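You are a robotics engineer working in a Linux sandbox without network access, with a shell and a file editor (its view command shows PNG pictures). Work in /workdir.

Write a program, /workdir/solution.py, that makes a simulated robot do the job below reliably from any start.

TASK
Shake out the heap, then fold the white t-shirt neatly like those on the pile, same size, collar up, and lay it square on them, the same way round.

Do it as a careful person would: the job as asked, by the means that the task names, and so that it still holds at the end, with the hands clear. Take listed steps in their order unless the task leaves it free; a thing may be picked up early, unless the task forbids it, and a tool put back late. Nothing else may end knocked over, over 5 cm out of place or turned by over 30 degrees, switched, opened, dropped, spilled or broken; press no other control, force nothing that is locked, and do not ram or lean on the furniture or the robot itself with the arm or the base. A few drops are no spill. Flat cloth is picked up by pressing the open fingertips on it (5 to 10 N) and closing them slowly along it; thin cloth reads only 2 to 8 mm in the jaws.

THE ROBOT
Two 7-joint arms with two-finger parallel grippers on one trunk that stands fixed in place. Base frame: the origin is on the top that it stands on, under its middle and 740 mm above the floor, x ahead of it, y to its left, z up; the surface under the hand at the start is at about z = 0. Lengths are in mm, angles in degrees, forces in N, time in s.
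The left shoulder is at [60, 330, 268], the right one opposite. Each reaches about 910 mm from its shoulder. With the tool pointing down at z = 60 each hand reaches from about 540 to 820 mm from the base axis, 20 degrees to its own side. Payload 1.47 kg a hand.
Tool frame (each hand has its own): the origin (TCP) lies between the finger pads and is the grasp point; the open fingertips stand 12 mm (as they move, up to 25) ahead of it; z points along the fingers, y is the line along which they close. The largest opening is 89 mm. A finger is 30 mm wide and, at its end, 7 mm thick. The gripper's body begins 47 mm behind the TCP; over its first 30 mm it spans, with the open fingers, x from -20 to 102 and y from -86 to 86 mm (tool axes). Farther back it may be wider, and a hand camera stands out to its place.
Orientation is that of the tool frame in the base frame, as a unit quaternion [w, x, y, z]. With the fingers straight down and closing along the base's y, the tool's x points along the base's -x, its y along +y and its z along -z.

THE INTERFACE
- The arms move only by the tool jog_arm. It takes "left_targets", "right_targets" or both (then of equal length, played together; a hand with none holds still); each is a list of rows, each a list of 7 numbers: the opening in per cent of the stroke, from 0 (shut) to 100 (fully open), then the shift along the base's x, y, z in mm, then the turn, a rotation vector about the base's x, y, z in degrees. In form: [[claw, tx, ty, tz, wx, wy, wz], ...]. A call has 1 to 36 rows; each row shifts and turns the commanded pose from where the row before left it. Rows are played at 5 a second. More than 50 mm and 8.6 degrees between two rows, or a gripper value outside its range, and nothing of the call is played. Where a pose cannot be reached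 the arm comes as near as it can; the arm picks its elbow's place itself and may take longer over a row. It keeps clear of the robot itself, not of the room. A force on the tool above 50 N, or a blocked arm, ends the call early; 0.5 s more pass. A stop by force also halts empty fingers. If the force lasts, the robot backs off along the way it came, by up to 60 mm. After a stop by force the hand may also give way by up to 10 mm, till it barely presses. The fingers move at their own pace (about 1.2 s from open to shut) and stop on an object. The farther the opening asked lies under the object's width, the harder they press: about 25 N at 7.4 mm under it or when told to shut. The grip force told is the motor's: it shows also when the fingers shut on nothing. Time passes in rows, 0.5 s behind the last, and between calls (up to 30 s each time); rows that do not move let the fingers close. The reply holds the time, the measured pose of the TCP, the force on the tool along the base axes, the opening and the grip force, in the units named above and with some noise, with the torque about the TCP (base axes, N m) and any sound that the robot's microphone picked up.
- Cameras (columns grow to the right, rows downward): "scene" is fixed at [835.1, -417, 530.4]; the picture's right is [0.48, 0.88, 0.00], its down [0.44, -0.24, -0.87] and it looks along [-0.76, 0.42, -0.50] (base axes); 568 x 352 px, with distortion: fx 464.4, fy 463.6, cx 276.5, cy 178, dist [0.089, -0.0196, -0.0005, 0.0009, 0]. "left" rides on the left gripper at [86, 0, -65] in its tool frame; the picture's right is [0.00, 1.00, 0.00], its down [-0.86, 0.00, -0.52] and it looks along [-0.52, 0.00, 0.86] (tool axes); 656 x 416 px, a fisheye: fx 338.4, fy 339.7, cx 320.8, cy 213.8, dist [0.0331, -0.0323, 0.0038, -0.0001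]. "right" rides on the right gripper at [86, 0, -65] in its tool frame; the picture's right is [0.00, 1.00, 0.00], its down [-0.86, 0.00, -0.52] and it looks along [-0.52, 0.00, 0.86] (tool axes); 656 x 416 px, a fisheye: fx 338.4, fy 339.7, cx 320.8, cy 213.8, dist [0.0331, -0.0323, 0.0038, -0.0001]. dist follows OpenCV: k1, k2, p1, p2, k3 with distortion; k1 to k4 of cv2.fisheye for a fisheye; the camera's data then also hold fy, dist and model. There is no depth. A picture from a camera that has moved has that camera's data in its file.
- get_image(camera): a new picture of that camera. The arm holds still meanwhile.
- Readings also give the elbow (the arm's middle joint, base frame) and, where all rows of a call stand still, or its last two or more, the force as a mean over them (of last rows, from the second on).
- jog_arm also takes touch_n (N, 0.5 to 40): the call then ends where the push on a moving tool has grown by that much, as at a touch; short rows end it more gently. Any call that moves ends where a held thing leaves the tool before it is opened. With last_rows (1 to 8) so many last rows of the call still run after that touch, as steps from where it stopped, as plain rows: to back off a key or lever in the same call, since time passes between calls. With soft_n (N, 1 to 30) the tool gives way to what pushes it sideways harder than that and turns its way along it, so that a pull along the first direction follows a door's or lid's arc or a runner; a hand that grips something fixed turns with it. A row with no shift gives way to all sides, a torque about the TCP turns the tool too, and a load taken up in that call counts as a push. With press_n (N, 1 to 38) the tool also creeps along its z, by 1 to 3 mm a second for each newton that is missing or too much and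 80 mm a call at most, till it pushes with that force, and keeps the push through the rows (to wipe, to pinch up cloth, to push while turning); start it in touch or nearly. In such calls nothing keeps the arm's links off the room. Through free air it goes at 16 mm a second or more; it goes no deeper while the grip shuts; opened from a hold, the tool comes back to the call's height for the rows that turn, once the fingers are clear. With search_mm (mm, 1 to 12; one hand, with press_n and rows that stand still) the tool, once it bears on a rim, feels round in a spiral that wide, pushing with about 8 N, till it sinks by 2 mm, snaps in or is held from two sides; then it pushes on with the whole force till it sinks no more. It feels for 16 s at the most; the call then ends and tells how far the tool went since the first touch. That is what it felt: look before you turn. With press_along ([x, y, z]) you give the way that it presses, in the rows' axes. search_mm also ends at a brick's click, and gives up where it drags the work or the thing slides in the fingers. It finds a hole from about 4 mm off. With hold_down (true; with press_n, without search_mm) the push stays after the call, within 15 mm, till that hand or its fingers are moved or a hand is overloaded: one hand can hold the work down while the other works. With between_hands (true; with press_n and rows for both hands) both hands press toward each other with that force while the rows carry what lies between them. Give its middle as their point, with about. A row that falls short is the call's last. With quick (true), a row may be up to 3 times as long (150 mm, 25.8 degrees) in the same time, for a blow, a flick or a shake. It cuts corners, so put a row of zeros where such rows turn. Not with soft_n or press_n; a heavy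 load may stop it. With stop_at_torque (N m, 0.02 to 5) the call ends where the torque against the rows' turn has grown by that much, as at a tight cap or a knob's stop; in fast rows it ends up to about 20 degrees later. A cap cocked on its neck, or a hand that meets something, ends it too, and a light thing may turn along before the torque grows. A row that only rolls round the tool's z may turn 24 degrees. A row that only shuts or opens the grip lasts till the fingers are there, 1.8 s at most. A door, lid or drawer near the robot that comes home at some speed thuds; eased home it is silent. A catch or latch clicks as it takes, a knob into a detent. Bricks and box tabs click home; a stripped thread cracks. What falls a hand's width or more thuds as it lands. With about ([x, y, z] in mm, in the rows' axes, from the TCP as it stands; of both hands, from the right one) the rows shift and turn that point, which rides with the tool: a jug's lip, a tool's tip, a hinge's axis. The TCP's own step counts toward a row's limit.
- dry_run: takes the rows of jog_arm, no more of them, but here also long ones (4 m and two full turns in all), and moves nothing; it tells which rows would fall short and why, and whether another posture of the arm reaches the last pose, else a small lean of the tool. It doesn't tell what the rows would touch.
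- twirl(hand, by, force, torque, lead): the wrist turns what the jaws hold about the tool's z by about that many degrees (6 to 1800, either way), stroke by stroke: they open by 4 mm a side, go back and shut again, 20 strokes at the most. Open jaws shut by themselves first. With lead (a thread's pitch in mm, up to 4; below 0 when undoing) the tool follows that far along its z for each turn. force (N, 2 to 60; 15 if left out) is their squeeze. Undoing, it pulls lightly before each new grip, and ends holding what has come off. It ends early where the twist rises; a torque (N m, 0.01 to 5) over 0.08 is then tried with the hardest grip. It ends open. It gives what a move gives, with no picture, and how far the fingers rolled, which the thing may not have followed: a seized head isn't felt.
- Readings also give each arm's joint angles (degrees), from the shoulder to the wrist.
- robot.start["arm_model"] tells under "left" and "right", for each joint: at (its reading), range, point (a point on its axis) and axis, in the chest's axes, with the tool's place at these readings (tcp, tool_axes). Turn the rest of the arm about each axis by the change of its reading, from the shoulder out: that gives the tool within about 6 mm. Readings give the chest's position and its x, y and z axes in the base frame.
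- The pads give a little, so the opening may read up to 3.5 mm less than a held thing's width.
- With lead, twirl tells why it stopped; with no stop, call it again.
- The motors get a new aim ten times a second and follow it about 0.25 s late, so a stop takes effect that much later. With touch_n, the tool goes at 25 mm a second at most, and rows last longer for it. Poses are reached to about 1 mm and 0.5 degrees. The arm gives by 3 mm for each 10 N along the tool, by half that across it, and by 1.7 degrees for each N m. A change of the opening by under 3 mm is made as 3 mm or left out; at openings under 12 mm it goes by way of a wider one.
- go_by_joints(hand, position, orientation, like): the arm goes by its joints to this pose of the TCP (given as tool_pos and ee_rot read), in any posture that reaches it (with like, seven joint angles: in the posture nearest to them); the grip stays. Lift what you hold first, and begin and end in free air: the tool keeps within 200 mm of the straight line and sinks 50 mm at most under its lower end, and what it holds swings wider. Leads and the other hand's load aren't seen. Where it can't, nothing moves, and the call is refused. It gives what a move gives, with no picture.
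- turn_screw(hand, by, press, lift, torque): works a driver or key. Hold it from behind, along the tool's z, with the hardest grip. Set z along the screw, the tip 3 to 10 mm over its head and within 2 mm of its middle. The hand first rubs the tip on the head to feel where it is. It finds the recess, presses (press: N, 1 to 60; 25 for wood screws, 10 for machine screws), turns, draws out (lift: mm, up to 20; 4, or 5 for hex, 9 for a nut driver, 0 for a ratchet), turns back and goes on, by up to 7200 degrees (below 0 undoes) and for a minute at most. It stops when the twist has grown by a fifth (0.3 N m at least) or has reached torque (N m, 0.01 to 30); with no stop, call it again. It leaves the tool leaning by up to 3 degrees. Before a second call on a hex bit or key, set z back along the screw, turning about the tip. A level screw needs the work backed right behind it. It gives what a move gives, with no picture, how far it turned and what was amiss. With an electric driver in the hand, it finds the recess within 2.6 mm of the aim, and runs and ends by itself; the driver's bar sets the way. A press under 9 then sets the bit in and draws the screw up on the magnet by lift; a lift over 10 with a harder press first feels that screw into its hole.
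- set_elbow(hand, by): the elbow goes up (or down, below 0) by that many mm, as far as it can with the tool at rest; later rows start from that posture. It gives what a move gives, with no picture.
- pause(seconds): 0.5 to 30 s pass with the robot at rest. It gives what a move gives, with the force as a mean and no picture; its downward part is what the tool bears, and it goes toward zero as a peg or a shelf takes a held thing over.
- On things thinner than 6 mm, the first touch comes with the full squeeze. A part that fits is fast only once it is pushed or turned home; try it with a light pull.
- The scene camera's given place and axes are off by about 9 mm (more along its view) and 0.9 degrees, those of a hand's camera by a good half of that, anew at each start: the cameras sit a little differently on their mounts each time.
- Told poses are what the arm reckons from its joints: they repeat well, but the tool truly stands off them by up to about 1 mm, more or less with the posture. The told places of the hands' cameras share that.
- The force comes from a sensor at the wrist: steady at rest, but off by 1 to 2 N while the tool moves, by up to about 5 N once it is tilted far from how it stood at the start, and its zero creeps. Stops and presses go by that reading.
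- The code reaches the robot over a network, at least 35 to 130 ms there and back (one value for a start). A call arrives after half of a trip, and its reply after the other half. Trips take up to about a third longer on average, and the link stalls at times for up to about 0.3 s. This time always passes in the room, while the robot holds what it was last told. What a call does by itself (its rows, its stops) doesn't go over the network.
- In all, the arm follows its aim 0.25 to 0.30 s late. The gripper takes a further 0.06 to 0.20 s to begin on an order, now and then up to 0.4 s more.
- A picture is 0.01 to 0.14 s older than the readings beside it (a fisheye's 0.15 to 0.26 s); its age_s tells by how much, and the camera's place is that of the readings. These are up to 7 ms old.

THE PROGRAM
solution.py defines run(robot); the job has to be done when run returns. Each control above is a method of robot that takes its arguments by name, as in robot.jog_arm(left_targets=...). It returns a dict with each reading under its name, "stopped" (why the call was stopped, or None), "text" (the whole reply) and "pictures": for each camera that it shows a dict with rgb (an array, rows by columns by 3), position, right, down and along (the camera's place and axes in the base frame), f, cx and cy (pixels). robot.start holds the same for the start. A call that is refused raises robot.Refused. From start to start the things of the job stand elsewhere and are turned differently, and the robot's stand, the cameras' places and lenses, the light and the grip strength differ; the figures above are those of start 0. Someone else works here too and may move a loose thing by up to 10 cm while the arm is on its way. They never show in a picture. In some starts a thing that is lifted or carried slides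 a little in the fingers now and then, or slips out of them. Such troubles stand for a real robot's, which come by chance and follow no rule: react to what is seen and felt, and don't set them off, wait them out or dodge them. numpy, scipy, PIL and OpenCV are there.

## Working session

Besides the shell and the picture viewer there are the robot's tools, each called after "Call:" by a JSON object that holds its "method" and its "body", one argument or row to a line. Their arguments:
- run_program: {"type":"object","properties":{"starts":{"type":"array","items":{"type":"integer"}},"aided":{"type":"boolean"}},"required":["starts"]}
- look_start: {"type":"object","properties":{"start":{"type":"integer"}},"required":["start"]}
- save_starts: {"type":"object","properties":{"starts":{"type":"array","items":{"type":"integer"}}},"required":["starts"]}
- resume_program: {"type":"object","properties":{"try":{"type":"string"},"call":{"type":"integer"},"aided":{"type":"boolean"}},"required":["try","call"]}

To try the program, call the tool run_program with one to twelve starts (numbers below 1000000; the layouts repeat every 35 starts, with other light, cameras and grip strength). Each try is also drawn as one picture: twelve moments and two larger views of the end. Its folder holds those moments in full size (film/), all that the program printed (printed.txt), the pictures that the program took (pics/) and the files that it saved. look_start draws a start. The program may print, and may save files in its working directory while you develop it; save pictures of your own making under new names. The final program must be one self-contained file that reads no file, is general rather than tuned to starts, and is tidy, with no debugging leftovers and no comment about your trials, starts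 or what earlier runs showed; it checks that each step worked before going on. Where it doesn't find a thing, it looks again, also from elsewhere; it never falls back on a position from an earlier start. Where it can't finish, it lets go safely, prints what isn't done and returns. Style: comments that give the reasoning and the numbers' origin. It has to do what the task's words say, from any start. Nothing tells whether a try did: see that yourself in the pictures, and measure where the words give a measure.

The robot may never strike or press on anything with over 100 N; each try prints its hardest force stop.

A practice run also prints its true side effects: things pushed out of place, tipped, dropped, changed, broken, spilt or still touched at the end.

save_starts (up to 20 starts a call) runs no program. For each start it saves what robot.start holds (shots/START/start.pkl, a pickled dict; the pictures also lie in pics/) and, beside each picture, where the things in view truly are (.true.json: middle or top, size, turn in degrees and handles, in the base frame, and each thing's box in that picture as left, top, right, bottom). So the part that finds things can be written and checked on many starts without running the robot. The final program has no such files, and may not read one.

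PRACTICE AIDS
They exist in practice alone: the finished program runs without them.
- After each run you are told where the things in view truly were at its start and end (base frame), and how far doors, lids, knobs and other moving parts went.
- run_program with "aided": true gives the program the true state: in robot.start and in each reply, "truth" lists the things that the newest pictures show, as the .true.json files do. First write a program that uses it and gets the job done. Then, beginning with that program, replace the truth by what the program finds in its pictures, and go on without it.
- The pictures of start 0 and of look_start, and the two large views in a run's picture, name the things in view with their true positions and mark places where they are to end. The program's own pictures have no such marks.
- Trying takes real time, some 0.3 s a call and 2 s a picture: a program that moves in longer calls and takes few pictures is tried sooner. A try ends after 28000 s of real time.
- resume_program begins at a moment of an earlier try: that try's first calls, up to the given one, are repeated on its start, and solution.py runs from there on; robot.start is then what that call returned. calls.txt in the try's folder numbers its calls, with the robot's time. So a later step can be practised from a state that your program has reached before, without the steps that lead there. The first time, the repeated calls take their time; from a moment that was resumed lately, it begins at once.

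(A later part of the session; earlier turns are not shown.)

```bash
cd /workdir && cat src/40_model.py src/50_arms.py
```

```text
# ---------------------------------------------------------------- the arms, as a model
# A pose is [x, y, z, yaw, lean_x, lean_y]. At yaw 0 the jaws close along y and the camera
# sits on the -x side; the lean tips the fingers toward +x and +y by so many degrees.

SHOULDER = {"left": np.array([60.0, 330.0, 268.0]), "right": np.array([60.0, -330.0, 268.0])}
# Link lengths from robot.start["arm_model"]: shoulder to elbow, elbow to wrist, and from
# the wrist along and across the tool to the TCP. The wrist's roll axis stands 12.7 degrees
# off the line from the elbow.
UPPER_ARM, FOREARM, TOOL_ALONG, TOOL_ACROSS, FOREARM_KINK = 297.7, 351.2, 247.0, 76.0, 12.7
WRIST_RANGE = (150.0, 635.0)    # from the shoulder; the joints end at about 130 and 649
ROLL_RANGE = 160.0              # the last joint ends at 175
MAST_RADIUS = 40.0              # the post between the arms
BEHIND = -115.0                 # nothing is known of the room behind the robot's own feet
# Balls that cover an arm. Those of the two long links are given along the link and toward
# the outside of the elbow's bend, those of the hand in the tool's axes; the last is the radius.
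UPPER_BALLS = np.array([[100, 18, 62], [205, 37, 52], [UPPER_ARM, 0, 62]])
FOREARM_BALLS = np.array([[70, 55, 50], [165, 42, 48], [260, 20, 48], [FOREARM, 0, 54]])
HAND_BALLS = np.array([[0, 0, -247, 50], [0, 0, -190, 46], [0, 0, -140, 46],    # flange, force sensor
                       [0, 36, -85, 42], [0, -36, -85, 42], [90, 0, -78, 36],   # body, camera
                       [0, 18, -5, 24], [0, -18, -5, 24]], float)               # half-open fingers
BALL_RADII = np.concatenate([balls[:, -1] for balls in (UPPER_BALLS, FOREARM_BALLS, HAND_BALLS)])
ARM_BALLS = len(UPPER_BALLS) + len(FOREARM_BALLS)


def rotation(pose):
    pose = np.asarray(pose, float)
    zero = np.zeros_like(pose[..., 0])
    lean = Rotation.from_rotvec(np.stack([pose[..., 5], -pose[..., 4], zero], -1), degrees=True)
    yaw = Rotation.from_rotvec(np.stack([zero, zero, pose[..., 3]], -1), degrees=True)
    return lean * yaw * Rotation.from_quat([0, 1, 0, 0])


def heading(hand, point):
    return angle_of(np.asarray(point)[..., :2] - SHOULDER[hand][:2])


def elbow_up(hand, poses):
    """Elbow and wrist for each pose when the elbow is at its highest, and the reach to spare."""
    tool = rotation(poses).apply([0, 0, 1])
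    flange = poses[:, :3] - TOOL_ALONG * tool - SHOULDER[hand]
    out = unit(flange * [1, 1, 0])
    side = np.cross(out, [0, 0, 1])
    across = unit(np.cross(side, tool))
    for _ in range(2):          # the wrist's offset turns with the forearm, so go round twice
        wrist = flange - TOOL_ACROSS * across
        span, along = norm(wrist), unit(wrist)
        foot = np.clip((span ** 2 + UPPER_ARM ** 2 - FOREARM ** 2) / (2 * span), -UPPER_ARM, UPPER_ARM)
        rise = np.sqrt(UPPER_ARM ** 2 - foot ** 2)
        elbow = foot[:, None] * along + rise[:, None] * unit(np.cross(side, along))
        forearm = unit(wrist - elbow)
        roll_axis = forearm - np.tan(np.radians(FOREARM_KINK)) * np.cross(side, forearm)
        across = unit(unit(roll_axis - np.sum(roll_axis * tool, 1)[:, None] * tool) + 0.5 * across)
    roll = np.abs(poses[:, 3] - 180 - angle_of(out))
    spare = np.minimum.reduce([span - WRIST_RANGE[0], WRIST_RANGE[1] - span,
                               np.sum(wrist * out, 1) - 60, 3 * (ROLL_RANGE - roll)])
    return elbow + SHOULDER[hand], wrist + SHOULDER[hand], spare


def arm_balls(hand, poses, elbow, wrist):
    upper, fore = unit(elbow - SHOULDER[hand]), unit(wrist - elbow)
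    hinge = unit(np.cross(upper, fore))
    return np.concatenate([
        SHOULDER[hand] + UPPER_BALLS[:, :2] @ np.stack([upper, np.cross(upper, hinge)], 1),
        elbow[:, None] + FOREARM_BALLS[:, :2] @ np.stack([fore, np.cross(fore, hinge)], 1),
        poses[:, None, :3] + HAND_BALLS[:, :3] @ rotation(poses).inv().as_matrix()], 1)


def room_for(hand, poses, room, posture=None):
    """For each pose, the least gap (mm) of one arm to its own limits, the robot's fixed parts
    and the room; and its balls. The posture is (elbows, wrists, reach to spare)."""
    shape, poses = poses.shape[:-1], poses.reshape(-1, 6)
    elbow, wrist, spare = posture or elbow_up(hand, poses)
    balls = arm_balls(hand, poses, elbow, wrist)
    flat, height = balls[..., :2], balls[..., 2]
    gaps = [norm(flat) - MAST_RADIUS, balls[..., 0] - BEHIND, room.gap(flat, height), room.over_pile(flat, height)]
    for side in HANDS:
        over = np.maximum(height - SHOULDER[side][2], 0)
        column = np.hypot(norm(flat - SHOULDER[side][:2]), over) - 60
        if side == hand:
            column[:, :ARM_BALLS] = np.inf          # the arm itself grows out of this one
        gaps.append(column)
    gap = (np.minimum.reduce(gaps) - BALL_RADII).min(1)
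    over_table = (height - BALL_RADII)[:, :-2].min(1)
    gap = np.minimum.reduce([gap, spare + 10, over_table])
    return gap.reshape(shape), balls.reshape(*shape, len(BALL_RADII), 3)


def between(left, right):
    """The gap between two arms, given as their balls."""
    squares = ((left ** 2).sum(-1)[..., None] + (right ** 2).sum(-1)[..., None, :]
               - 2 * left @ np.swapaxes(right, -1, -2))
    return (np.sqrt(np.maximum(squares, 0)) - BALL_RADII[:, None] - BALL_RADII).min((-2, -1))


def clearance(tracks, room, postures=None):
    """The least gap at each row of the hands' tracks; a track of one pose is a hand at rest."""
    gaps, balls = zip(*(room_for(hand, tracks[hand], room, postures and postures[hand]) for hand in HANDS))
    return np.minimum.reduce([between(*balls)] + [gap for gap in gaps if len(gap) > 1])


def eased(hand, poses, room, square=False):
    """The poses, leaning as little as gives the arm room. They lean toward or away from the
    shoulder, or, to keep the pinched edge level (`square`), along the line of closing."""
    eased_poses = np.array(poses, float)
    poses = eased_poses.reshape(-1, 6)
    tight = room_for(hand, poses, room)[0] < 20
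    if tight.any():
        extra = np.arange(-54, 67, 6.0)
        tried = np.repeat(poses[tight, None], len(extra), 1)
        tried[..., 4:] += extra[:, None] * way(tried[..., 3] + 90 if square else heading(hand, tried))
        worth = np.minimum(room_for(hand, tried, room)[0], 20) - 0.3 * np.abs(extra)
        poses[tight] = tried[np.arange(len(tried)), worth.argmax(1)]
    return eased_poses


def yaws_for(hand, point, closing):
    """The hand's yaws that close the jaws along this direction."""
    middle = heading(hand, point) + 180
    off = wrap(closing - 90 - middle, 180)
    return [middle + k for k in (off, off - np.copysign(180, off)) if abs(k) < ROLL_RANGE]


def tracks_through(start, stops, step=48.0):
    """Rows for both hands from their start poses through the stops ({hand: pose} each)."""
    now = {hand: np.array(start[hand], float) for hand in HANDS}
    tracks = {hand: [now[hand]] for hand in HANDS}
    moved = {hand for stop in stops for hand in stop}
    for stop in stops:
        change = {hand: np.asarray(stop.get(hand, now[hand]), float) - now[hand] for hand in moved}
        # a row may shift by 50 mm and turn by 8.6 degrees
        count = max(max(norm(d[:3]) / step, norm(d[3:]) / 7.5) for d in change.values())
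        count = max(1, int(np.ceil(count)))
        for hand, d in change.items():
            tracks[hand] += [now[hand] + d * k / count for k in range(1, count + 1)]
            now[hand] = now[hand] + d
    return {hand: np.array(track) for hand, track in tracks.items()}


class Chain:
    """An arm's seven joints. It follows rows with the least motion of the joints, whereby its
    elbow strays from the highest place, which the plans assume."""

    def __init__(self, model, chest):
        self.at, self.limits = np.array(model["at"], float), np.array(model["range"], float)
        self.points, self.axes = np.add(model["point"], chest), unit(np.array(model["axis"], float))
        self.tcp, self.tool = np.add(model["tcp"], chest), np.transpose(model["tool_axes"])

    def placed(self, angles):
        """The joints' points and axes, the TCP and the tool's axes at these joint angles."""
        turn, shift, points, axes = np.eye(3), np.zeros(3), [], []
        for point, axis, angle in zip(self.points, self.axes, np.radians(angles - self.at)):
            points.append(turn @ point + shift)
            axes.append(turn @ axis)
            turn = turn @ cv2.Rodrigues(axis * angle)[0]
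            shift = points[-1] - turn @ point
        return np.array(points), np.array(axes), turn @ self.tcp + shift, turn @ self.tool

    def toward(self, angles, pose):
        """The nearest joint angles that reach a pose (Gauss-Newton; a radian counts as 200 mm)."""
        goal = rotation(pose).as_matrix()
        for _ in range(3):
            points, axes, tcp, tool = self.placed(angles)
            error = np.append(pose[:3] - tcp, 200 * cv2.Rodrigues(goal @ tool.T)[0])
            effect = np.hstack([np.cross(axes, tcp - points), 200 * axes])
            angles = angles + np.degrees(effect @ np.linalg.solve(effect.T @ effect + 100 * np.eye(6), error))
        return angles

    def follow(self, angles, track):
        """The posture (elbows, wrists, room to the joints' ends) at each pose of a track."""
        rows = []
        for pose in track:
            angles = self.toward(angles, pose)
            points = self.placed(angles)[0]
            to_end = np.minimum(angles - self.limits[:, 0], self.limits[:, 1] - angles).min()
            rows.append((points[3], points[5], 3 * (to_end - 4)))
        return tuple(np.array(part) for part in zip(*rows))

    def upright(self, angles, pose):
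        """The joint angles for a pose with the elbow at its highest, which is with no third joint."""
        for _ in range(40):
            angles = self.toward(angles - np.eye(7)[2] * np.clip(angles[2], -8, 8), pose)
        return angles


# ---------------------------------------------------------------- moving
VIEW = {"left": np.array([340.0, 190, 630, 180, 28, 0]), "right": np.array([340.0, -190, 630, 180, 28, 0])}
STILL = [0.0] * 6


class Arms:
    """Plays planned poses as rows and keeps the newest readings."""

    def __init__(self, robot):
        self.robot, self.reading, self.room = robot, dict(robot.start), None
        self.claw = {hand: 100.0 for hand in HANDS}
        self.chains = {hand: Chain(robot.start["arm_model"][hand], [0, 0, SHOULDER[hand][2]]) for hand in HANDS}

    def call(self, control, **arguments):
        reply = getattr(self.robot, control)(**arguments)
        self.reading.update(reply)
        return reply

    def pose(self, hand):
        place = np.array(self.reading[hand + "_tool_pos"], float)
        turned = Rotation.from_quat(np.roll(self.reading[hand + "_ee_rot"], -1))
        tool = turned.apply([0, 0, 1])
        lean = unit(tool[:2]) * np.degrees(np.arccos(np.clip(-tool[2], -1, 1)))
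        upright = rotation([0, 0, 0, 0, *lean]).inv() * turned
        middle = heading(hand, place - TOOL_ALONG * tool) + 180
        yaw = -angle_of(upright.apply([1, 0, 0]))
        return np.array([*place, middle + wrap(yaw - middle), *lean])

    def poses(self):
        return {hand: self.pose(hand) for hand in HANDS}

    def angles(self, hand):
        return np.array(self.reading[hand + "_joint angles"], float)

    def force(self, hand):
        return np.array(self.reading[hand + "_contact_force"], float)

    def holds(self, hand):
        """Pinched cloth reads 2 to 8 mm, a bunch of it a little more."""
        return self.claw[hand] == 0 and 1 < self.reading[hand + "_width"] < 20

    def picture(self, hand):
        return self.call("get_image", camera=hand)["pictures"][hand]

    def jog(self, steps, **options):
        """Plays {hand: rows without the claw}."""
        for first in range(0, len(next(iter(steps.values()))), 36):
            targets = {hand + "_targets": [[float(k) for k in (self.claw[hand], *row)]
                                           for row in rows[first:first + 36]]
                       for hand, rows in steps.items()}
            reply = self.call("jog_arm", **targets, **options)
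            if reply["stopped"] or "out of reach" in reply["text"]:
                raise Trouble(f"a move ended early ({reply['stopped'] or 'out of reach'})")

    def set_claws(self, hands, claw, **options):
        self.claw.update({hand: claw for hand in hands})
        self.jog({hand: [STILL] for hand in hands}, **options)

    def move(self, stops, step=48.0):
        """Goes through the stops, halting to raise the elbows before they stray into anything."""
        tracks = tracks_through(self.poses(), stops, step)
        while moving := [hand for hand in HANDS if len(tracks[hand]) > 1]:
            postures = {hand: self.chains[hand].follow(self.angles(hand), tracks[hand]) for hand in HANDS}
            real = clearance(tracks, self.room, postures)
            tight = np.flatnonzero(real < np.minimum(clearance(tracks, self.room), 15) - 10)
            count = min(max(tight[0] - 1, 2), len(real) - 1) if len(tight) else len(real) - 1
            if real[1:count + 1].min() < min(real[0], 0) - 25:
                raise Trouble("an arm would touch something")
            steps = {}
            for hand in moving:
                track, tracks[hand] = tracks[hand][:count + 1], tracks[hand][count:]
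                turns = rotation(track[1:]) * rotation(track[:-1]).inv()
                steps[hand] = np.hstack([np.diff(track[:, :3], axis=0), turns.as_rotvec(degrees=True)])
            self.jog(steps)
            if len(tight):
                self.raise_elbows(8)

    def go_by_joints(self, hand, pose, like):
        self.call("go_by_joints", hand=hand, position=pose[:3].tolist(),
                  orientation=np.roll(rotation(pose).as_quat(), 1).tolist(), like=[float(k) for k in like])

    def raise_elbows(self, allowed):
        """Puts an elbow back on top if its third joint has strayed by more degrees than allowed."""
        for hand in HANDS:
            pose, angles = self.pose(hand), self.angles(hand)
            if abs(angles[2]) > allowed and pose[2] > 100:      # it takes free air
                with suppress(self.robot.Refused):
                    self.go_by_joints(hand, pose, self.chains[hand].upright(angles, pose))

    def take_view_posture(self):
        """The arms start with the last joint at its end; this puts it in mid range."""
        for order in (HANDS, HANDS[::-1]):
            with suppress(self.robot.Refused):
                for hand in order:
                    self.go_by_joints(hand, VIEW[hand], [27, -30, 0, 80, 0, 100, 27])
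                return
        raise GiveUp("the arms cannot be raised for a look at the table")
```

```bash
cd /workdir && cat src/45_plans.py
```

```text
# ---------------------------------------------------------------- planning
FINGER = 25.0           # the shut fingertips stand this far under the TCP
PINCH_HEIGHT = 42.0     # of the TCP over flat cloth, before it feels down to it
HOVER = 130.0           # of the TCP while an empty hand passes over cloth
SAFE_GAP = 5.0          # the balls are fuller than the links, so a small gap between them will do
AMPLE_GAP = 25.0        # more room than this is not sought

# A place to pinch: the direction along which the jaws close, the height of what the cloth
# lies on, and by how many degrees the closing direction may be off.
Spot = namedtuple("Spot", "point closing ground skews", defaults=(0.0, (0, -25, 25)))
# `over` and `start` hold a pose for each hand: before it goes down to the cloth, and after.
Plan = namedtuple("Plan", "worth over start stops")


def rests(hand, room):
    """High poses out of the other arm's way, on several headings from the shoulder."""
    side = np.sign(SHOULDER[hand][1])
    poses = np.array([[*(SHOULDER[hand][:2] + 320 * way(side * a)), 520, 180 + side * a, *(5 * way(side * a))]
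                      for a in (0, -15, 20, 45, -35, 70)])
    return poses[room_for(hand, poses, room)[0] > SAFE_GAP]


def raised(hand, pose, room):
    return eased(hand, [*pose[:2], HOVER, *pose[3:]], room) if pose[2] < HOVER - 5 else pose


def route(start, goal, room):
    """Stops that take the empty hands to their goals, together if they can, else in turn."""
    def leg(begin, end, order):
        steps = {}
        for hand in HANDS:
            up, over = raised(hand, begin[hand], room), raised(hand, end[hand], room)
            far = np.abs(end[hand] - begin[hand]).max() > 3
            steps[hand] = [up, *eased(hand, np.linspace(up, over, 4)[1:3], room), over, end[hand]] if far else []
        if order:
            return [{hand: pose} for hand in order for pose in steps[hand]]
        return [{hand: steps[hand][k] for hand in HANDS if steps[hand]} for k in range(5)]

    orders = (None, HANDS, HANDS[::-1])
    ways = [[(start, goal, order)] for order in orders]
    for via in product(*(rests(hand, room) for hand in HANDS)):
        via = dict(zip(HANDS, via))
        ways += [[(start, via, None), (via, goal, order)] for order in orders]
    best, best_gap = None, -np.inf
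    for legs in ways:
        stops = [stop for part in legs for stop in leg(*part) if stop]
        if not stops:
            return [], np.inf
        gaps = clearance(tracks_through(start, stops), room)
        gap = gaps.min() - min(0, gaps[0])          # a tight start is not the route's fault
        if gap > best_gap:
            best, best_gap = stops, gap
        if gap >= 0:
            break
    return best, best_gap


def ways_for(hand, spot, path, room, tilts, skews, square):
    """The ways in which a hand can pinch a spot and follow a path: costs and stops for each.

    A path's rows are poses, but with yaws and leans added to those of the pinch; a seventh
    number tells how much of the pinch's own lean is left. A hand may tilt about its line of
    closing, since both fingertips then still touch."""
    grips = np.reshape([[*spot.point, spot.ground + PINCH_HEIGHT, yaw, *(tilt * way(spot.closing + skew + 90)),
                         0.4 * abs(tilt) + 0.3 * abs(skew) + 0.02 * abs(yaw - 180 - heading(hand, spot.point))]
                        for skew in skews for tilt in tilts
                        for yaw in yaws_for(hand, spot.point, spot.closing + skew)], (-1, 7))
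    grips = grips[room_for(hand, grips[:, :6], room)[0] > SAFE_GAP]
    path = np.array([[*spot.point, spot.ground + HOVER, 0, 0, 0, 1], *path], float)
    stops = np.repeat(path[None, :, :6], len(grips), 0)
    stops[..., 3] += grips[:, None, 3]
    stops[..., 4:] += grips[:, None, 4:6] * path[:, 6:]
    stops = eased(hand, stops, room, square)
    return grips[:, 6], np.concatenate([stops[:, :1], grips[:, None, :6], stops[:, 1:]], 1)


def plan_for(tasks, room, tilts=(0, -14, 14, -28, 28), square=False):
    """The best plan for {hand: (spot, path)}, or None. A hand without a task gets out of the way."""
    count = 2 + len(next(iter(tasks.values()))[1])
    rows = np.linspace(0, count - 1, 4 * count - 3)
    blend = np.maximum(0, 1 - np.abs(rows[:, None] - np.arange(count)))     # from stops to rows
    best = None
    for plain in (True, False):         # upright hands first; most often they will do
        ways = []
        for hand in HANDS:
            if hand in tasks:
                spot, path = tasks[hand]
                costs, stops = ways_for(hand, spot, path, room, *(((0,), (0,)) if plain else (tilts, spot.skews)),
                                        square)
            else:
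                stops = np.repeat(rests(hand, room)[:, None], count, 1)
                costs = 0.1 * np.arange(len(stops))
            gaps, balls = room_for(hand, blend @ stops, room)
            gaps = gaps.min(1) if hand in tasks else np.full(len(stops), AMPLE_GAP)
            clear = gaps > SAFE_GAP
            ways.append((costs[clear], stops[clear], gaps[clear], balls[clear].astype(np.float32)))
            if not clear.any():
                break
        else:
            costs, stops, gaps, balls = zip(*ways)
            gap = np.minimum(between(balls[0][:, None], balls[1][None]).min(-1), np.minimum.outer(*gaps))
            worth = np.where(gap > SAFE_GAP, np.minimum(gap, AMPLE_GAP) - np.add.outer(*costs), -np.inf)
            chosen = np.unravel_index(worth.argmax(), worth.shape)
            if worth[chosen] > (best.worth if best else -np.inf):
                poses = {hand: options[k] for hand, options, k in zip(HANDS, stops, chosen)}
                best = Plan(worth[chosen], {hand: poses[hand][0] for hand in HANDS},
                            {hand: poses[hand][1] for hand in tasks},
                            [{hand: poses[hand][k] for hand in tasks} for k in range(2, count)])
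        if best and best.worth > 10:
            break
    return best


def best_of(plans):
    return max((plan for plan in plans if plan), key=lambda plan: plan.worth, default=None)


def layings(pinched, lying, hanging, room):
    """Where cloth may be laid, the roomiest first: [(room in mm, frame)].

    A frame's origin is where the hands end and its v the way they drag. In it are given the
    points to be pinched next, the cloth's outline, and where it hangs before it touches."""
    origins = GRID[::8, ::8][room.workable[::8, ::8] > -10]
    found = []
    for angle in range(0, 360, 10):
        turned = Frame([0, 0], angle)
        spare = np.min([weight * sample(layer, origins[:, None] + turned.at(*np.transpose(points))).min(1)
                        for layer, points, weight in ((room.workable, pinched, 1), (room.free, lying, 1),
                                                      (room.airy, hanging, 2))], 0)
        chosen = []
        for k in np.argsort(-spare)[:150]:
            if spare[k] > -25 and len(chosen) < 6 and all(norm(origins[k] - origins[j]) > 30 for j in chosen):
                chosen.append(k)
        found += [(spare[k], Frame(origins[k], angle)) for k in chosen]
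    return sorted(found, key=lambda item: -item[0])


def descent(hang, run_up=50.0):
    """(v, height) of the hands that lay hanging cloth down, ending at v = 0.

    Going forward as far as down lays the cloth without slack. The start is flatter, so that
    the lower end is already dragged as it touches and cannot tuck under."""
    top = hang + FINGER
    return [(-hang - run_up, top + 35), (-hang + 60, top - 45), (-0.45 * hang, 0.47 * hang + FINGER),
            (-45, 65), (0, FINGER + 6)]


HEM_SPAN = 2 * HALF_BODY - 32       # between the hands, when they hold the hem's corners
LIFTED = 3      # so many stops of a laying bring the cloth to where it hangs ready


def lifting(begin, frame, hang, ground=0.0):
    """(point, share of the turn, height) of the stops that lift cloth and lay it along a frame."""
    (run_up, top), *down = descent(hang)
    ready = frame.at(0, run_up)
    return [(begin, 0, ground + 150), ((begin + ready) / 2, 0.5, 0.8 * top), (ready, 1, top),
            *((frame.at(0, v), 1, height) for v, height in down)]


def laying_plan(spots, span, hang, frame, room, sides=(1, -1)):
    """Lifts the cloth by two spots, the left hand's first, and lays it with that hand on one
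    of these sides of the frame. The hands turn with the line between them, so nothing twists."""
    left, right = (spot.point for spot in spots)
    stages = lifting((left + right) / 2, frame, hang)
    apart = [min(norm(left - right), span)] * LIFTED + [span] * (len(stages) - LIFTED)
    plans = []
    for side in sides:
        # The arms cannot cross, so the line from the right hand to the left one stays within
        # 125 degrees of +y.
        before, after = (wrap(angle - 90) for angle in (angle_of(left - right), frame.angle + 90 * side))
        if max(abs(before), abs(after)) < 125:
            turn = after - before
            plans.append(plan_for({
                hand: (spot, [[*(middle + half * width * way(90 + before + share * turn)), height,
                               share * turn, 0, 0, 1 - share]
                              for (middle, share, height), width in zip(stages, apart)])
                for hand, spot, half in zip(HANDS, spots, (0.5, -0.5))}, room))
    return best_of(plans)


def dragging_plan(hand, spot, hang, frame, room):
    """Lifts the cloth by one spot and draws it out along the frame, the pinched tip ahead."""
    stages = lifting(spot.point, frame, hang, spot.ground)
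    turn = wrap(frame.angle - spot.closing, 180)
    return plan_for({hand: (spot, [[*point, height, share * turn, 0, 0, 1 - share]
                                   for point, share, height in stages])}, room)


def turning_plan(spots, landings, room, lean=20):
    """Two hands turn an edge over, in an arc about the line midway to where it lands."""
    paths = []
    for spot, landing in zip(spots, landings):
        move = landing - spot.point
        paths.append([[*(spot.point + share * move), FINGER + 8 + rise * norm(move) / 2, 0,
                       *(-tilt * lean * unit(move)), 1]
                      for share, rise, tilt in ((0.03, 0.2, 0), (0.2, 0.6, 0), (0.5, 0.8, 0.3),
                                                (0.8, 0.5, 0.7), (1, 0.06, 1))])
    return best_of(plan_for(dict(zip(hands, zip(spots, paths))), room) for hands in (HANDS, HANDS[::-1]))


def flap_plan(shirt, side, places, folds, room, spot=Spot):
    """Folds one side in. `places` are the (|u|, v) to pinch, `folds` the |u| of the fold there."""
    return turning_plan([Spot(shirt.at(side * u, v), shirt.angle + 90) for u, v in places],
                        [shirt.at(side * (2 * fold - u), v) for (u, v), fold in zip(places, folds)], room)


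def halving_plan(shirt, places, reach, room):
    """Brings the hem up to `reach`. `places` are the (u, v) to pinch."""
    return turning_plan([Spot(shirt.at(u, v), shirt.angle) for u, v in places],
                        [shirt.at(u, reach - v) for u, v in places], room)


def ease_of_folding(shirt, room):
    """The worth of the hardest of the three folds, for a shirt that lies in this frame."""
    worth = np.inf
    for side in (0, 1, -1):
        plan = (flap_plan(shirt, side, [(200, 360), (HALF_BODY - 8, 20)], (110, 104), room) if side
                else halving_plan(shirt, [(-80, 8), (80, 8)], SHIRT_LENGTH - 15, room))
        if not plan:
            return -np.inf
        worth = min(worth, plan.worth)
    return worth


def folding_places(room):
    """Where the shirt can be laid out by its hem and then be folded, the best first:
    [(worth, frame of that laying, the sides of it on which the left hand can be)]."""
    places = []
    pinched = [(side * u, -v) for side in (1, -1) for u, v in ((HALF_BODY - 8, 20), (200, 360))]
    for spare, frame in layings(pinched, SHIRT * [1, -1], curtain(SHIRT_LENGTH), room):
        if sum(frame.angle == other.angle for _, other, _ in places) < 2 and len(places) < 24:
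            corners = hem_at(frame)
            sides = [side for side in (1, -1)
                     if laying_plan(corners[::side], HEM_SPAN, SHIRT_LENGTH, frame, room, [side])]
            ease = ease_of_folding(Frame(frame.origin, frame.angle + 180), room) if sides else -np.inf
            if ease > -np.inf:
                places.append((ease + 0.4 * min(spare, 25), frame, sides))
    return sorted(places, key=lambda place: -place[0])


def hem_at(frame):
    """The spots at the hem's corners, once the hem is laid in this frame."""
    return [Spot(frame.at(side * HEM_SPAN / 2, 0), frame.angle) for side in (1, -1)]


def curtain(hang):
    """Where the shirt hangs between two hands before it is laid."""
    return [(u, descent(hang)[0][0]) for u in np.linspace(-170, 170, 5)]


def hand_orders(spots, room):
    """The orders (left, right) in which the two hands can take two spots."""
    return [pair for pair in (spots, spots[::-1])
            if plan_for({hand: (spot, []) for hand, spot in zip(HANDS, pair)}, room)]


def same_face_side(pair, body):
    """The side of a laying's frame on which the left hand keeps the same face up.

    `body` is the direction in which the cloth now extends from the pair of spots."""
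    return int(np.sign(wrap(body - angle_of(pair[0].point - pair[1].point))))


def hem_laying(spots, body, turn_over, places, room):
    """The best (plan, frame, whether it turns the shirt over) that lays the shirt out for folding.

    `turn_over` is true, false, or None if it may be either."""
    found = []
    pairs = hand_orders(spots, room)
    for worth, frame, sides in places:
        for pair, side in product(pairs, sides):
            turns = side != same_face_side(pair, body)
            plan = turn_over in (None, turns) and laying_plan(pair, HEM_SPAN, SHIRT_LENGTH, frame, room, [side])
            if plan:
                found.append((worth + 0.3 * plan.worth, (plan, frame, turns)))
        if len(found) > 2:
            break
    return max(found, key=lambda item: item[0])[1] if found else None


def hem_shifting(spots, body, turn_over, places, room):
    """Like hem_laying, but a laying of the lower part only, from which hem_laying can go on.

    As the arms cannot cross, turning the shirt over mostly needs the hands to swap corners."""
    hang = 280      # enough for the hem to be recognized again
    pairs = hand_orders(spots, room)
    frames = layings([(-160, 0), (160, 0)], list(product((-170, 170), (-100, -220))), curtain(hang), room)
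    for _, frame in sorted(frames, key=lambda item: abs(wrap(item[1].angle - 90, 180)) + 0.2 * abs(item[1].origin[1])
                           - min(item[0], 30)):
        for pair, side in product(pairs, (1, -1)):
            plan = laying_plan(pair, HEM_SPAN, hang, frame, room, [side])
            turns = side != same_face_side(pair, body)
            left_to_turn = None if turn_over is None else turn_over != turns
            if plan and hem_laying(hem_at(frame), frame.angle + 180, left_to_turn, places, room):
                return plan, frame, turns
    return None


def stacking_plan(hand, spot, packet, length, pile, room):
    """Lifts the folded shirt by its fold, whose frame is `packet`, and lays it on the pile.

    It hangs from the fold and goes down with its other face up, where the collar shows."""
    inset = packet.of(spot.point)[1]
    onto = Frame(pile.at(0, inset - length / 2), pile.angle + 180)
    down = [(onto.at(0, v), 1, height + PILE_TOP + 5) for v, height in descent(length - inset, 35)]
    lifted, top = packet.at(0, 0.6 * length), length + 140      # that clears the basket
    stages = [(packet.at(0, 0.25 * length), 0, spot.ground + 130), (lifted, 0, top),
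              ((lifted + down[0][0]) / 2, 0.5, top), (down[0][0], 1, top), *down]
    turn = wrap(onto.angle - packet.angle)
    return best_of(plan_for({hand: (spot, [[*point, height, share * whole, 0, 0, 1] for point, share, height in stages])},
                            room, tilts=(0,), square=True) for whole in (turn, turn - np.copysign(360, turn)))
```

```bash
cd /workdir && cat src/70_job.py; cat dev/e15.py dev/t5.py dev/rooms.py
```

```text
# ---------------------------------------------------------------- the job
FOLD_OPENING = 50
HEM_OPENING = 50
FLAP_INSET = 6
SHRINK = (11, 14)


class Job:
    def __init__(self, robot):
        self.arms = Arms(robot)
        self.room = self.eye = self.view_poses = self.places = None
        self.mount = {hand: np.zeros(6) for hand in HANDS}

    # ------------------------------------------------------------ looking
    def shot(self, hand):
        return Shot(self.arms.picture(hand), self.arms.poses(), hand, self.mount[hand])

    def survey(self):
        self.arms.take_view_posture()
        shots = [self.shot(hand) for hand in HANDS]
        self.room = self.arms.room = Room(shots)
        piles = [find_pile(Map(shot, PILE_TOP, self.room.table), self.room.table) for shot in shots]
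        found = [pile for pile in piles if pile]
        if not found:
            raise GiveUp("the pile is not to be seen")
        self.room.set_pile(found[0])
        # The hand nearer to the pile will carry the shirt there, and its camera does the looking.
        self.eye = min(HANDS, key=lambda hand: norm(found[0].frame.origin - SHOULDER[hand][:2]))
        first = shots[HANDS.index(self.eye)]
        self.calibrate(first, (piles[HANDS.index(self.eye)] or found[0]).ink)
        shot = self.view([300, 0])
        self.room = self.arms.room = Room([shot, first.remounted(self.mount[self.eye])])
        self.room.set_pile(find_pile(Map(shot, PILE_TOP, self.room.table), self.room.table) or found[0])

    def hold_eye(self, pose):
        """Takes the eye's hand to a pose and the other arm as far from it as it goes; tells if it can."""
        pose = eased(self.eye, pose, self.room)
        options = [{self.eye: pose, OTHER[self.eye]: rest} for rest in rests(OTHER[self.eye], self.room)]
        gaps = [clearance({hand: np.array([poses[hand]] * 2) for hand in HANDS}, self.room).min() for poses in options]
        for poses, gap in zip(options, gaps):
            if gap > max(SAFE_GAP, min(max(gaps), AMPLE_GAP) - 5):
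                self.travel(poses, dict.fromkeys(HANDS, 100))
                return True
        return False

    def view(self, point, height=630):
        """A shot that has this point of the table a little under its middle."""
        if not self.hold_eye([*point, height, 180, 25, 0]):
            raise Trouble("the arms cannot get into place for a look")
        self.arms.raise_elbows(20)
        return self.shot(self.eye)

    def calibrate(self, first, ink):
        hand, side = self.eye, -np.sign(SHOULDER[self.eye][1])
        out = heading(hand, ink)
        sightings = [(first, print_dots(first, ink))]
        # Views near and far, with the hand turned both ways and the print in different parts
        # of the picture: (turn, height, shift toward the middle, shift outward, lean).
        for turn, height, inward, outward, lean in ((90, 400, 240, 0, 25), (90, 150, 120, 0, 0),
                                                    (-45, 150, 0, 0, 0), (-90, 380, 0, 80, 0)):
            point = ink + inward * way(out + 90 * side) + outward * way(out)
            if self.hold_eye([*point, height, heading(hand, point) + 180 + side * turn, *(lean * way(out))]):
                shot = self.shot(hand)
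                sightings.append((shot, print_dots(shot, ink)))
        count = max(len(dots) for _, dots in sightings)
        sightings = [(shot, dots) for shot, dots in sightings if len(dots) == count]
        mount = camera_mount(sightings)
        say('calib', len(sightings), count, np.round(FITS[-1].x[:7], 1).tolist(), float(np.abs(FITS[-1].fun).max()))
        if mount is not None:
            self.mount[hand] = mount

    def note_pile(self, shot):
        """Updates the pile's place, if the shot shows it bare; tells whether it does."""
        known, pile = self.room.pile, find_pile(Map(shot, PILE_TOP, self.room.table), self.room.table)
        if not pile or abs(pile.light - known.light) > 0.12 or abs(pile.width * pile.length / (known.width * known.length) - 1) > 0.08:
            return False
        if norm(pile.frame.origin - known.frame.origin) > 15:
            self.places = None
        self.room.set_pile(pile)
        return True

    def look(self, height=6):
        """The shirt as it lies now; if it is not all in view, from other places too."""
        cloth = None
        points = [[300, 0], [330, -200], [330, 200]]
        for point in points:
            shot = self.view(point)
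            self.note_pile(shot)
            with suppress(Trouble):
                cloth = Cloth(Map(shot, height, self.room.table), self.room)
                if cloth.whole or point is not points[0]:
                    return cloth
                points[1] = np.clip(cloth.middle - [40, 0], [240, -230], [400, 230])
        if cloth:
            return cloth
        raise GiveUp("the white shirt is not to be seen")

    def look_at_pile(self):
        return self.view(self.room.pile.frame.origin - [30, 0], 480)

    # ------------------------------------------------------------ handling
    def travel(self, goal, claws=None):
        """Takes the hands to the goal; a hand without one stays."""
        start = self.arms.poses()
        stops, gap = route(start, {**start, **goal}, self.room)
        if gap < -15:
            raise Trouble("no clear way for the arms")
        self.arms.claw.update(claws or {})
        if stops:
            self.arms.move(stops)

    def pinch(self, plan, opening=50):
        """Sets the plan's hands on the cloth and gathers it between their fingers."""
        hands = list(plan.start)
        say('  pinch', float(plan.worth), *[(h[0], np.round(p).astype(int).tolist()) for h, p in plan.start.items()])
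        self.travel(plan.over, dict.fromkeys(hands, opening))
        self.arms.raise_elbows(12)
        self.arms.move([plan.start])
        press = dict(press_n=7, press_along=[0, 0, -1])
        self.arms.jog({hand: [STILL] * 7 for hand in hands}, **press)
        self.arms.set_claws(hands, 0, **press)
        if not all(map(self.arms.holds, hands)):
            raise Missed("a pinch took no cloth")
        return hands

    def check_hold(self, hands):
        if not all(map(self.arms.holds, hands)):
            raise Trouble("the shirt slipped out of a hand")

    def carry(self, stops, step=48.0):
        self.arms.move(stops, step)
        self.check_hold(stops[-1])

    def let_go(self, hands, away):
        """Opens a little and leaves upward and in the direction `away`, off the cloth's edge."""
        self.arms.set_claws(hands, 35)
        poses = self.arms.poses()
        self.arms.move([{hand: eased(hand, poses[hand] + [*(k * way(away)), rise, 0, 0, 0], self.room) for hand in hands}
                        for k, rise in ((12, 10), (20, 60))])

    def set_down(self):
        """After a mishap: whatever is still held goes down on the table, and the hands open."""
        holding = [hand for hand in HANDS if self.arms.holds(hand) and self.arms.pose(hand)[2] > HOVER + 20][:1]
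        self.arms.set_claws([hand for hand in HANDS if hand not in holding], 50)
        for hand in holding:
            point = GRID.reshape(-1, 2)[self.room.workable.argmax()]
            pose = eased(hand, [*point, HOVER, heading(hand, point) + 180, 0, 0], self.room)
            with suppress(Trouble):
                self.travel({hand: pose, OTHER[hand]: rests(OTHER[hand], self.room)[0]})
            self.arms.set_claws([hand], 50)

    def shake(self, hands, direction):
        """Quick strokes to and fro, which make folds and sleeves fall out."""
        stroke = np.array([*(70 * way(direction)), 0, 0, 0, 0])
        self.arms.jog({hand: [stroke, STILL, -stroke, STILL] * 2 for hand in hands}, quick=True)
        self.check_hold(hands)

    def stretch(self, hands, longest):
        """Parts the hands until the cloth between them is taut (it gives about 0.1 N a mm)."""
        line = self.arms.pose(hands[0])[:2] - self.arms.pose(hands[1])[:2]
        span, line = norm(line), unit(line)
        while span < longest - 6:
            pull = (self.arms.force(hands[1]) - self.arms.force(hands[0]))[:2] @ line / 2
            if pull > 1.8:
                return span - 6
            step = min(16 if pull < 0.8 else 8, (longest - span) / 2)
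            poses = self.arms.poses()
            self.carry([{hand: eased(hand, poses[hand] + [*(side * step * line), 0, 0, 0, 0], self.room)
                         for hand, side in zip(hands, (1, -1))}])
            span += 2 * step
        return span

    def lay(self, plan, frame, opening=50):
        """Lifts the shirt, stretches it if two hands hold it, shakes it and lays it down."""
        say('lay to', frame.origin, frame.angle)
        hands = self.pinch(plan, opening)
        self.carry(plan.stops[:LIFTED])
        down = plan.stops[LIFTED:]
        if len(hands) == 2:
            line = down[-1]["left"][:2] - down[-1]["right"][:2]
            inward = np.array([*((norm(line) - self.stretch(hands, norm(line))) / 2 * unit(line)), 0, 0, 0, 0])
            say('  span', float(norm(line) - 2 * norm(inward)))
            down = [{"left": stop["left"] - inward, "right": stop["right"] + inward} for stop in down]
        self.shake(hands, frame.angle)
        self.carry(down)
        self.let_go(hands, frame.angle)

    def turn_over(self, plan):
        if not plan:
            raise Trouble("the arms cannot make a fold where the shirt lies")
        hands = self.pinch(plan, FOLD_OPENING)
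        self.carry(plan.stops, 35)
        self.let_go(hands, angle_of(plan.stops[-1]["left"][:2] - plan.start["left"][:2]))

    # ------------------------------------------------------------ shaking out
    def draw_out(self, cloth, tips):
        """Lifts the shirt by one tip, shakes it and draws it out; what hung lowest then trails."""
        hang = 550      # from a hem corner to the far sleeve
        frames = layings([(0, 0), (0, 60 - hang), (0, 10 - hang)], list(product((-90, 90), (-120, -250, -400))),
                         [(-60, -hang - 50), (60, -hang - 50)], self.room)
        for tip in tips:
            spot = cloth.spot(tip)
            hands = [hand for hand in HANDS if plan_for({hand: (spot, [])}, self.room)]
            for _, frame in frames[:80]:
                plan = best_of(dragging_plan(hand, spot, hang, frame, self.room) for hand in hands)
                if plan:
                    self.lay(plan, frame)
                    return frame
        raise GiveUp("no part of the shirt can be reached")

    def spread(self, cloth, tips):
        """Lays the shirt from two of its tips, stretched; gives the frame, or None if it cannot."""
        hang = 370      # under the line between two corners
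        spots = [cloth.spot(tip) for tip in tips]
        pairs = hand_orders(spots, self.room)
        for span in (540, 480):     # the diagonal; failing room for that, from sleeve to sleeve
            frames = layings([(span / 2 - 15, 0), (15 - span / 2, 0), (150, 20 - hang), (-150, 20 - hang)],
                             list(product((-160, 0, 160), (-100, -250, -hang))), curtain(hang), self.room)
            for _, frame in frames:
                plan = best_of(laying_plan(pair, span, hang, frame, self.room) for pair in pairs)
                if plan:
                    self.lay(plan, frame)
                    return frame
        return None

    def lay_by_hem(self, cloth, shirt, face_up):
        """Lays the shirt out by its hem, face down if its face is known. Gives the frame, or
        None if it cannot, and whether the face is up afterwards."""
        self.places = self.places or folding_places(self.room)
        task = (cloth.hem_spots(shirt), shirt.angle, face_up, self.places, self.room)
        found = hem_laying(*task)
        say('hem', shirt.origin, shirt.angle, 'face_up', face_up, 'ink', len(cloth.ink), 'direct', bool(found), len(self.places))
        found = found or hem_shifting(*task)
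        if not found:
            return None, None
        plan, frame, turns = found
        say('  turns', turns)
        self.lay(plan, frame, HEM_OPENING)
        return frame, None if face_up is None else face_up != turns

    def shake_out(self):
        """Gets the shirt to lie flat and face down where it can be folded.

        What hangs lowest from one tip is a corner, and what hangs lowest from that is the
        corner opposite. Held by those two, a third corner hangs lowest; with the farther of
        the two it makes the pair of sleeves or of hem corners. Laid from the sleeves, the hem
        shows, and laid from the hem, the shirt lies flat."""
        laid, face_up, done = None, None, []
        for _ in range(16):
            cloth = self.look()
            shirt, likeness = find_hem(cloth)
            say('state', float(likeness), done)
            before, laid = laid, None
            if likeness > 0.86:
                if cloth.lies_flat(shirt):
                    face_up = len(cloth.ink) > 40
                    if not face_up and ease_of_folding(shirt, self.room) > -np.inf:
                        return cloth, shirt
                if done[-4:] != ["hem"] * 4:
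                    (laid, face_up), step = self.lay_by_hem(cloth, shirt, face_up), "hem"
            if before and not laid:
                face_up = None
                tips = [cloth.farthest(before.angle + 180)]
                ends = [cloth.farthest(before.angle + turn) for turn in ((0,) if done[-1] == "draw" else (70, -70))]
                tips.append(max(ends, key=lambda end: norm(end - tips[0])))
                say('  tips', float(norm(tips[0] - tips[1])))
                if (done[-1] != "draw" or norm(tips[0] - tips[1]) > 480 or done[-3:] == ["draw"] * 3) \
                        and "draw" in done[-6:] and done[-3:] != ["spread"] * 3:
                    laid, step = self.spread(cloth, tips), "spread"
            if not laid:
                face_up = None
                laid, step = self.draw_out(cloth, (tips[:1] if before else []) + cloth.tips()), "draw"
            done.append(step)
        raise Trouble("the shirt does not come to lie flat")

    # ------------------------------------------------------------ folding
    def fold_side(self, cloth, shirt, side, wanted):
        """Folds in a side with its sleeve, leaving this width (a function of v)."""
        shirt, width = cloth.body(shirt)
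        u, v = shirt.of(cloth.edge)
        sleeve = np.clip(v[np.argmax(np.where(v > 260, side * u + 0.1 * v, -np.inf))] - 12, 335, 385)
        corner = cloth.ends(shirt, [side * (width(0) / 2 - 25)])[0][0] + 20
        stations = [sleeve, corner]
        places = list(zip(cloth.side(shirt, side, stations) - [FLAP_INSET + 4, FLAP_INSET], stations))
        # Closing the fingers draws the whole shirt toward them, which narrows it by so much.
        folds = [wanted(v) + drawn - width(v) / 2 for v, drawn in zip(stations, SHRINK)]
        say('flap', side, np.array(places), np.array(folds))
        self.turn_over(flap_plan(shirt, side, places, folds, self.room))

    def fold(self, cloth, shirt):
        """Both sides in, then the hem up to the collar. Gives the frame of the last fold's line."""
        pile = self.room.pile
        wanted = np.poly1d(np.polyfit([0, SHIRT_LENGTH], [pile.width + 2, pile.width + 18], 1))
        self.fold_side(cloth, shirt, 1, (wanted + 2 * HALF_BODY) / 2)
        cloth = self.look(8)
        shirt, width = cloth.body(shirt)
        say('one flap', width([20, 240]), 'wanted', ((wanted + 2 * HALF_BODY) / 2)([20, 240]))
        self.fold_side(cloth, shirt, -1, wanted)
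        cloth = self.look(10)
        shirt, width = cloth.body(shirt)
        u, v = shirt.of(cloth.edge)
        stations = np.array([20, 120, 240, 320, 380, 430])
        say('strip', np.diff(extent(cloth.mask, shirt, stations), axis=0), 'wanted', wanted(stations), 'out', float((np.abs(u) - width(v) / 2).max()), 'len', float(v.max()))
        length = np.nanmedian(cloth.ends(shirt, np.arange(-70, 71, 5))[1])
        across = np.array([-1, 1]) * (width(0) / 2 - 20)
        self.turn_over(halving_plan(shirt, list(zip(across, cloth.ends(shirt, across)[0] + FLAP_INSET)), length - 16, self.room))
        return Frame(shirt.at(0, 0.75 * length), shirt.angle)

    def stack(self, packet):
        self.note_pile(self.look_at_pile())
        cloth = self.look(16)
        packet, width, length = squared(cloth.mask, packet)
        u, v = packet.of(cloth.edge)
        say('packet', packet.origin, packet.angle, width, length, 'out', np.array([-u.min(), u.max(), -v.min(), v.max()]) - np.array([width, width, length, length]) / 2)
        fold = Frame(packet.at(0, -length / 2), packet.angle)
        plan = stacking_plan(self.eye, Spot(fold.at(0, 14), fold.angle, 4, (0,)), fold, length, self.room.pile.frame, self.room)
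        if not plan:
            raise Trouble("the arm cannot take the shirt to the pile")
        hands = self.pinch(plan, 70)
        self.carry(plan.stops[:4], 35)
        self.carry(plan.stops[4:], 30)
        self.let_go(hands, self.room.pile.frame.angle + 180)
        self.look_at_pile()
def run(robot):
    global FOLD_OPENING,HEM_OPENING,FLAP_INSET,SHRINK
    import zlib
    k=zlib.crc32(robot.start['pictures']['scene']['rgb'].tobytes())%3
    if k==1: FOLD_OPENING=35; SHRINK=(8,10)
    if k==2: FOLD_OPENING=35; HEM_OPENING=35; FLAP_INSET=1; SHRINK=(8,10)
    say('variant',k)
    j=Job(robot)
    try:
        j.survey()
        for attempt in range(3):
            try:
                j.stack(j.fold(*j.shake_out())); say('DONE'); break
            except Trouble as e:
                say('TROUBLE',repr(e)); print('TROUBLE',repr(e)); j.set_down()
                if j.arms.reading['time']>200: break
    except (Trouble,GiveUp) as e:
        say('STOP',repr(e)); print('STOP',repr(e))
    except Exception:
        import traceback; say(traceback.format_exc()); print('CRASH')
# whole job offline with an idealised shirt: tests the planners
import sys,time; sys.path.insert(0,'dev')
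from fake import *
from rooms import room_of
verbose='-v' in sys.argv
if not verbose: S.say=lambda *a:0
class FC(S.Cloth):
    def __init__(s,poly,room,ink):
        s.room=room; s.mask=S.painted(poly); s.points,s.edge=S.GRID[s.mask],S.outline(s.mask); s.middle=s.points.mean(0); s.depth=S.depth_in(s.mask); s.ink=np.zeros((300*ink,2)); s.whole=True
        s.view=types.SimpleNamespace(height=6,shot=types.SimpleNamespace(place=np.array([380,0,720.])))
def sym(h): h=np.array(h,float); return np.vstack([h,h[::-1]*[-1,1]])
def trial(s,seed):
    rng=np.random.default_rng(seed); r=Fake(f'runs/010_start{s}'); j=S.Job(r); j.room=j.arms.room=r.room=ROOM; j.places=PL.get(s)
    j.eye=min(S.HANDS,key=lambda h:S.norm(ROOM.pile.frame.origin-S.SHOULDER[h][:2])); st={}; log=[]
    c=np.array(r.L[0]['truth']['white']['centre'][:2]); a=np.arange(0,360,40)+rng.uniform(0,40); st['poly']=c+S.way(a)*rng.uniform(70,115,len(a))[:,None]; st['k']=0; st['face']=rng.random()<.5
    j.note_pile=lambda shot:0; j.shot=lambda h:0
    def look(height=6): j.view([300,0]); return FC(st['poly'],ROOM,st['face'] and st['k']>=3)
    j.look=look; lay=j.lay; to=j.turn_over
    def lay2(plan,F,opening=50):
        lay(plan,F); hang=plan.stops[2]['left' if 'left' in plan.start else 'right'][2]-60; G=S.Frame(F.origin+rng.normal(0,6,2),F.angle+180+rng.normal(0,2)); m=rng.choice([-1,1])
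        if len(plan.start)==1: P=np.array([[0,-10],[60,120],[70,400],[0,520],[-80,350],[-60,100]]); st['k']=1; log.append('D')
        elif hang==370 and st['k']==1: P=np.array([[270,-5],[m*90+30,300],[m*90-30,300],[-270,-5]]); st['k']=2; log.append('X')
        elif hang==370: P=sym([[240,0],[230,40],[176,70],[170,340]]); st['k']=3; log.append('S'); st['body']=F.angle
        else:
            pair=[S.Spot(plan.start[h][:2],0) for h in S.HANDS]; side=np.sign(F.of(plan.stops[-1]['left'][:2])[0]); st['face']^=bool(side!=S.same_face_side(pair,st['body'])); st['body']=G.angle
            P=S.SHIRT if hang>400 else sym([[176,0],[176,260],[150,330]]); log.append(f"{'H' if hang>400 else 'h'}{F.angle:.0f}"); st['G']=G; st['f']=0
        st['poly']=G.at(*P.T)
    def to2(plan):
        to(plan); st['f']+=1; log.append('f%d'%plan.worth); P=S.SHIRT.copy(); P[:,0]=np.clip(P[:,0],-106 if st['f']>1 else -300,106)
        if st['f']>2: P=sym([[106,240],[106,478]])
        st['poly']=st['G'].at(*P.T)
    j.lay=lay2; j.turn_over=to2; t=time.time()
    try: j.stack(j.fold(*j.shake_out())); log.append('OK')
    except (S.Trouble,S.GiveUp) as e: log.append(repr(e))
    PL[s]=j.places; print(s,seed,' '.join(log),f'| sim {r.t:.0f} cpu {time.time()-t:.0f} seats {r.seats} worst {r.worst:.0f}',flush=True)
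PL={}
for a in sys.argv[1:]:
    if a=='-v': continue
    s,*seeds=map(int,a.split(':')); ROOM=room_of(s)
    for seed in seeds or (0,1): trial(s,seed)
from off import *
def room_of(s):
    L=looks(f'/workdir/runs/010_start{s}'); shots=[[l for l in L if l['cam']==h][0]['shot'] for h in S.HANDS]
    room=S.Room(shots); piles=[S.find_pile(S.Map(sh,40,room.table),room.table) for sh in shots]; room.set_pile([p for p in piles if p][0]); return room
```

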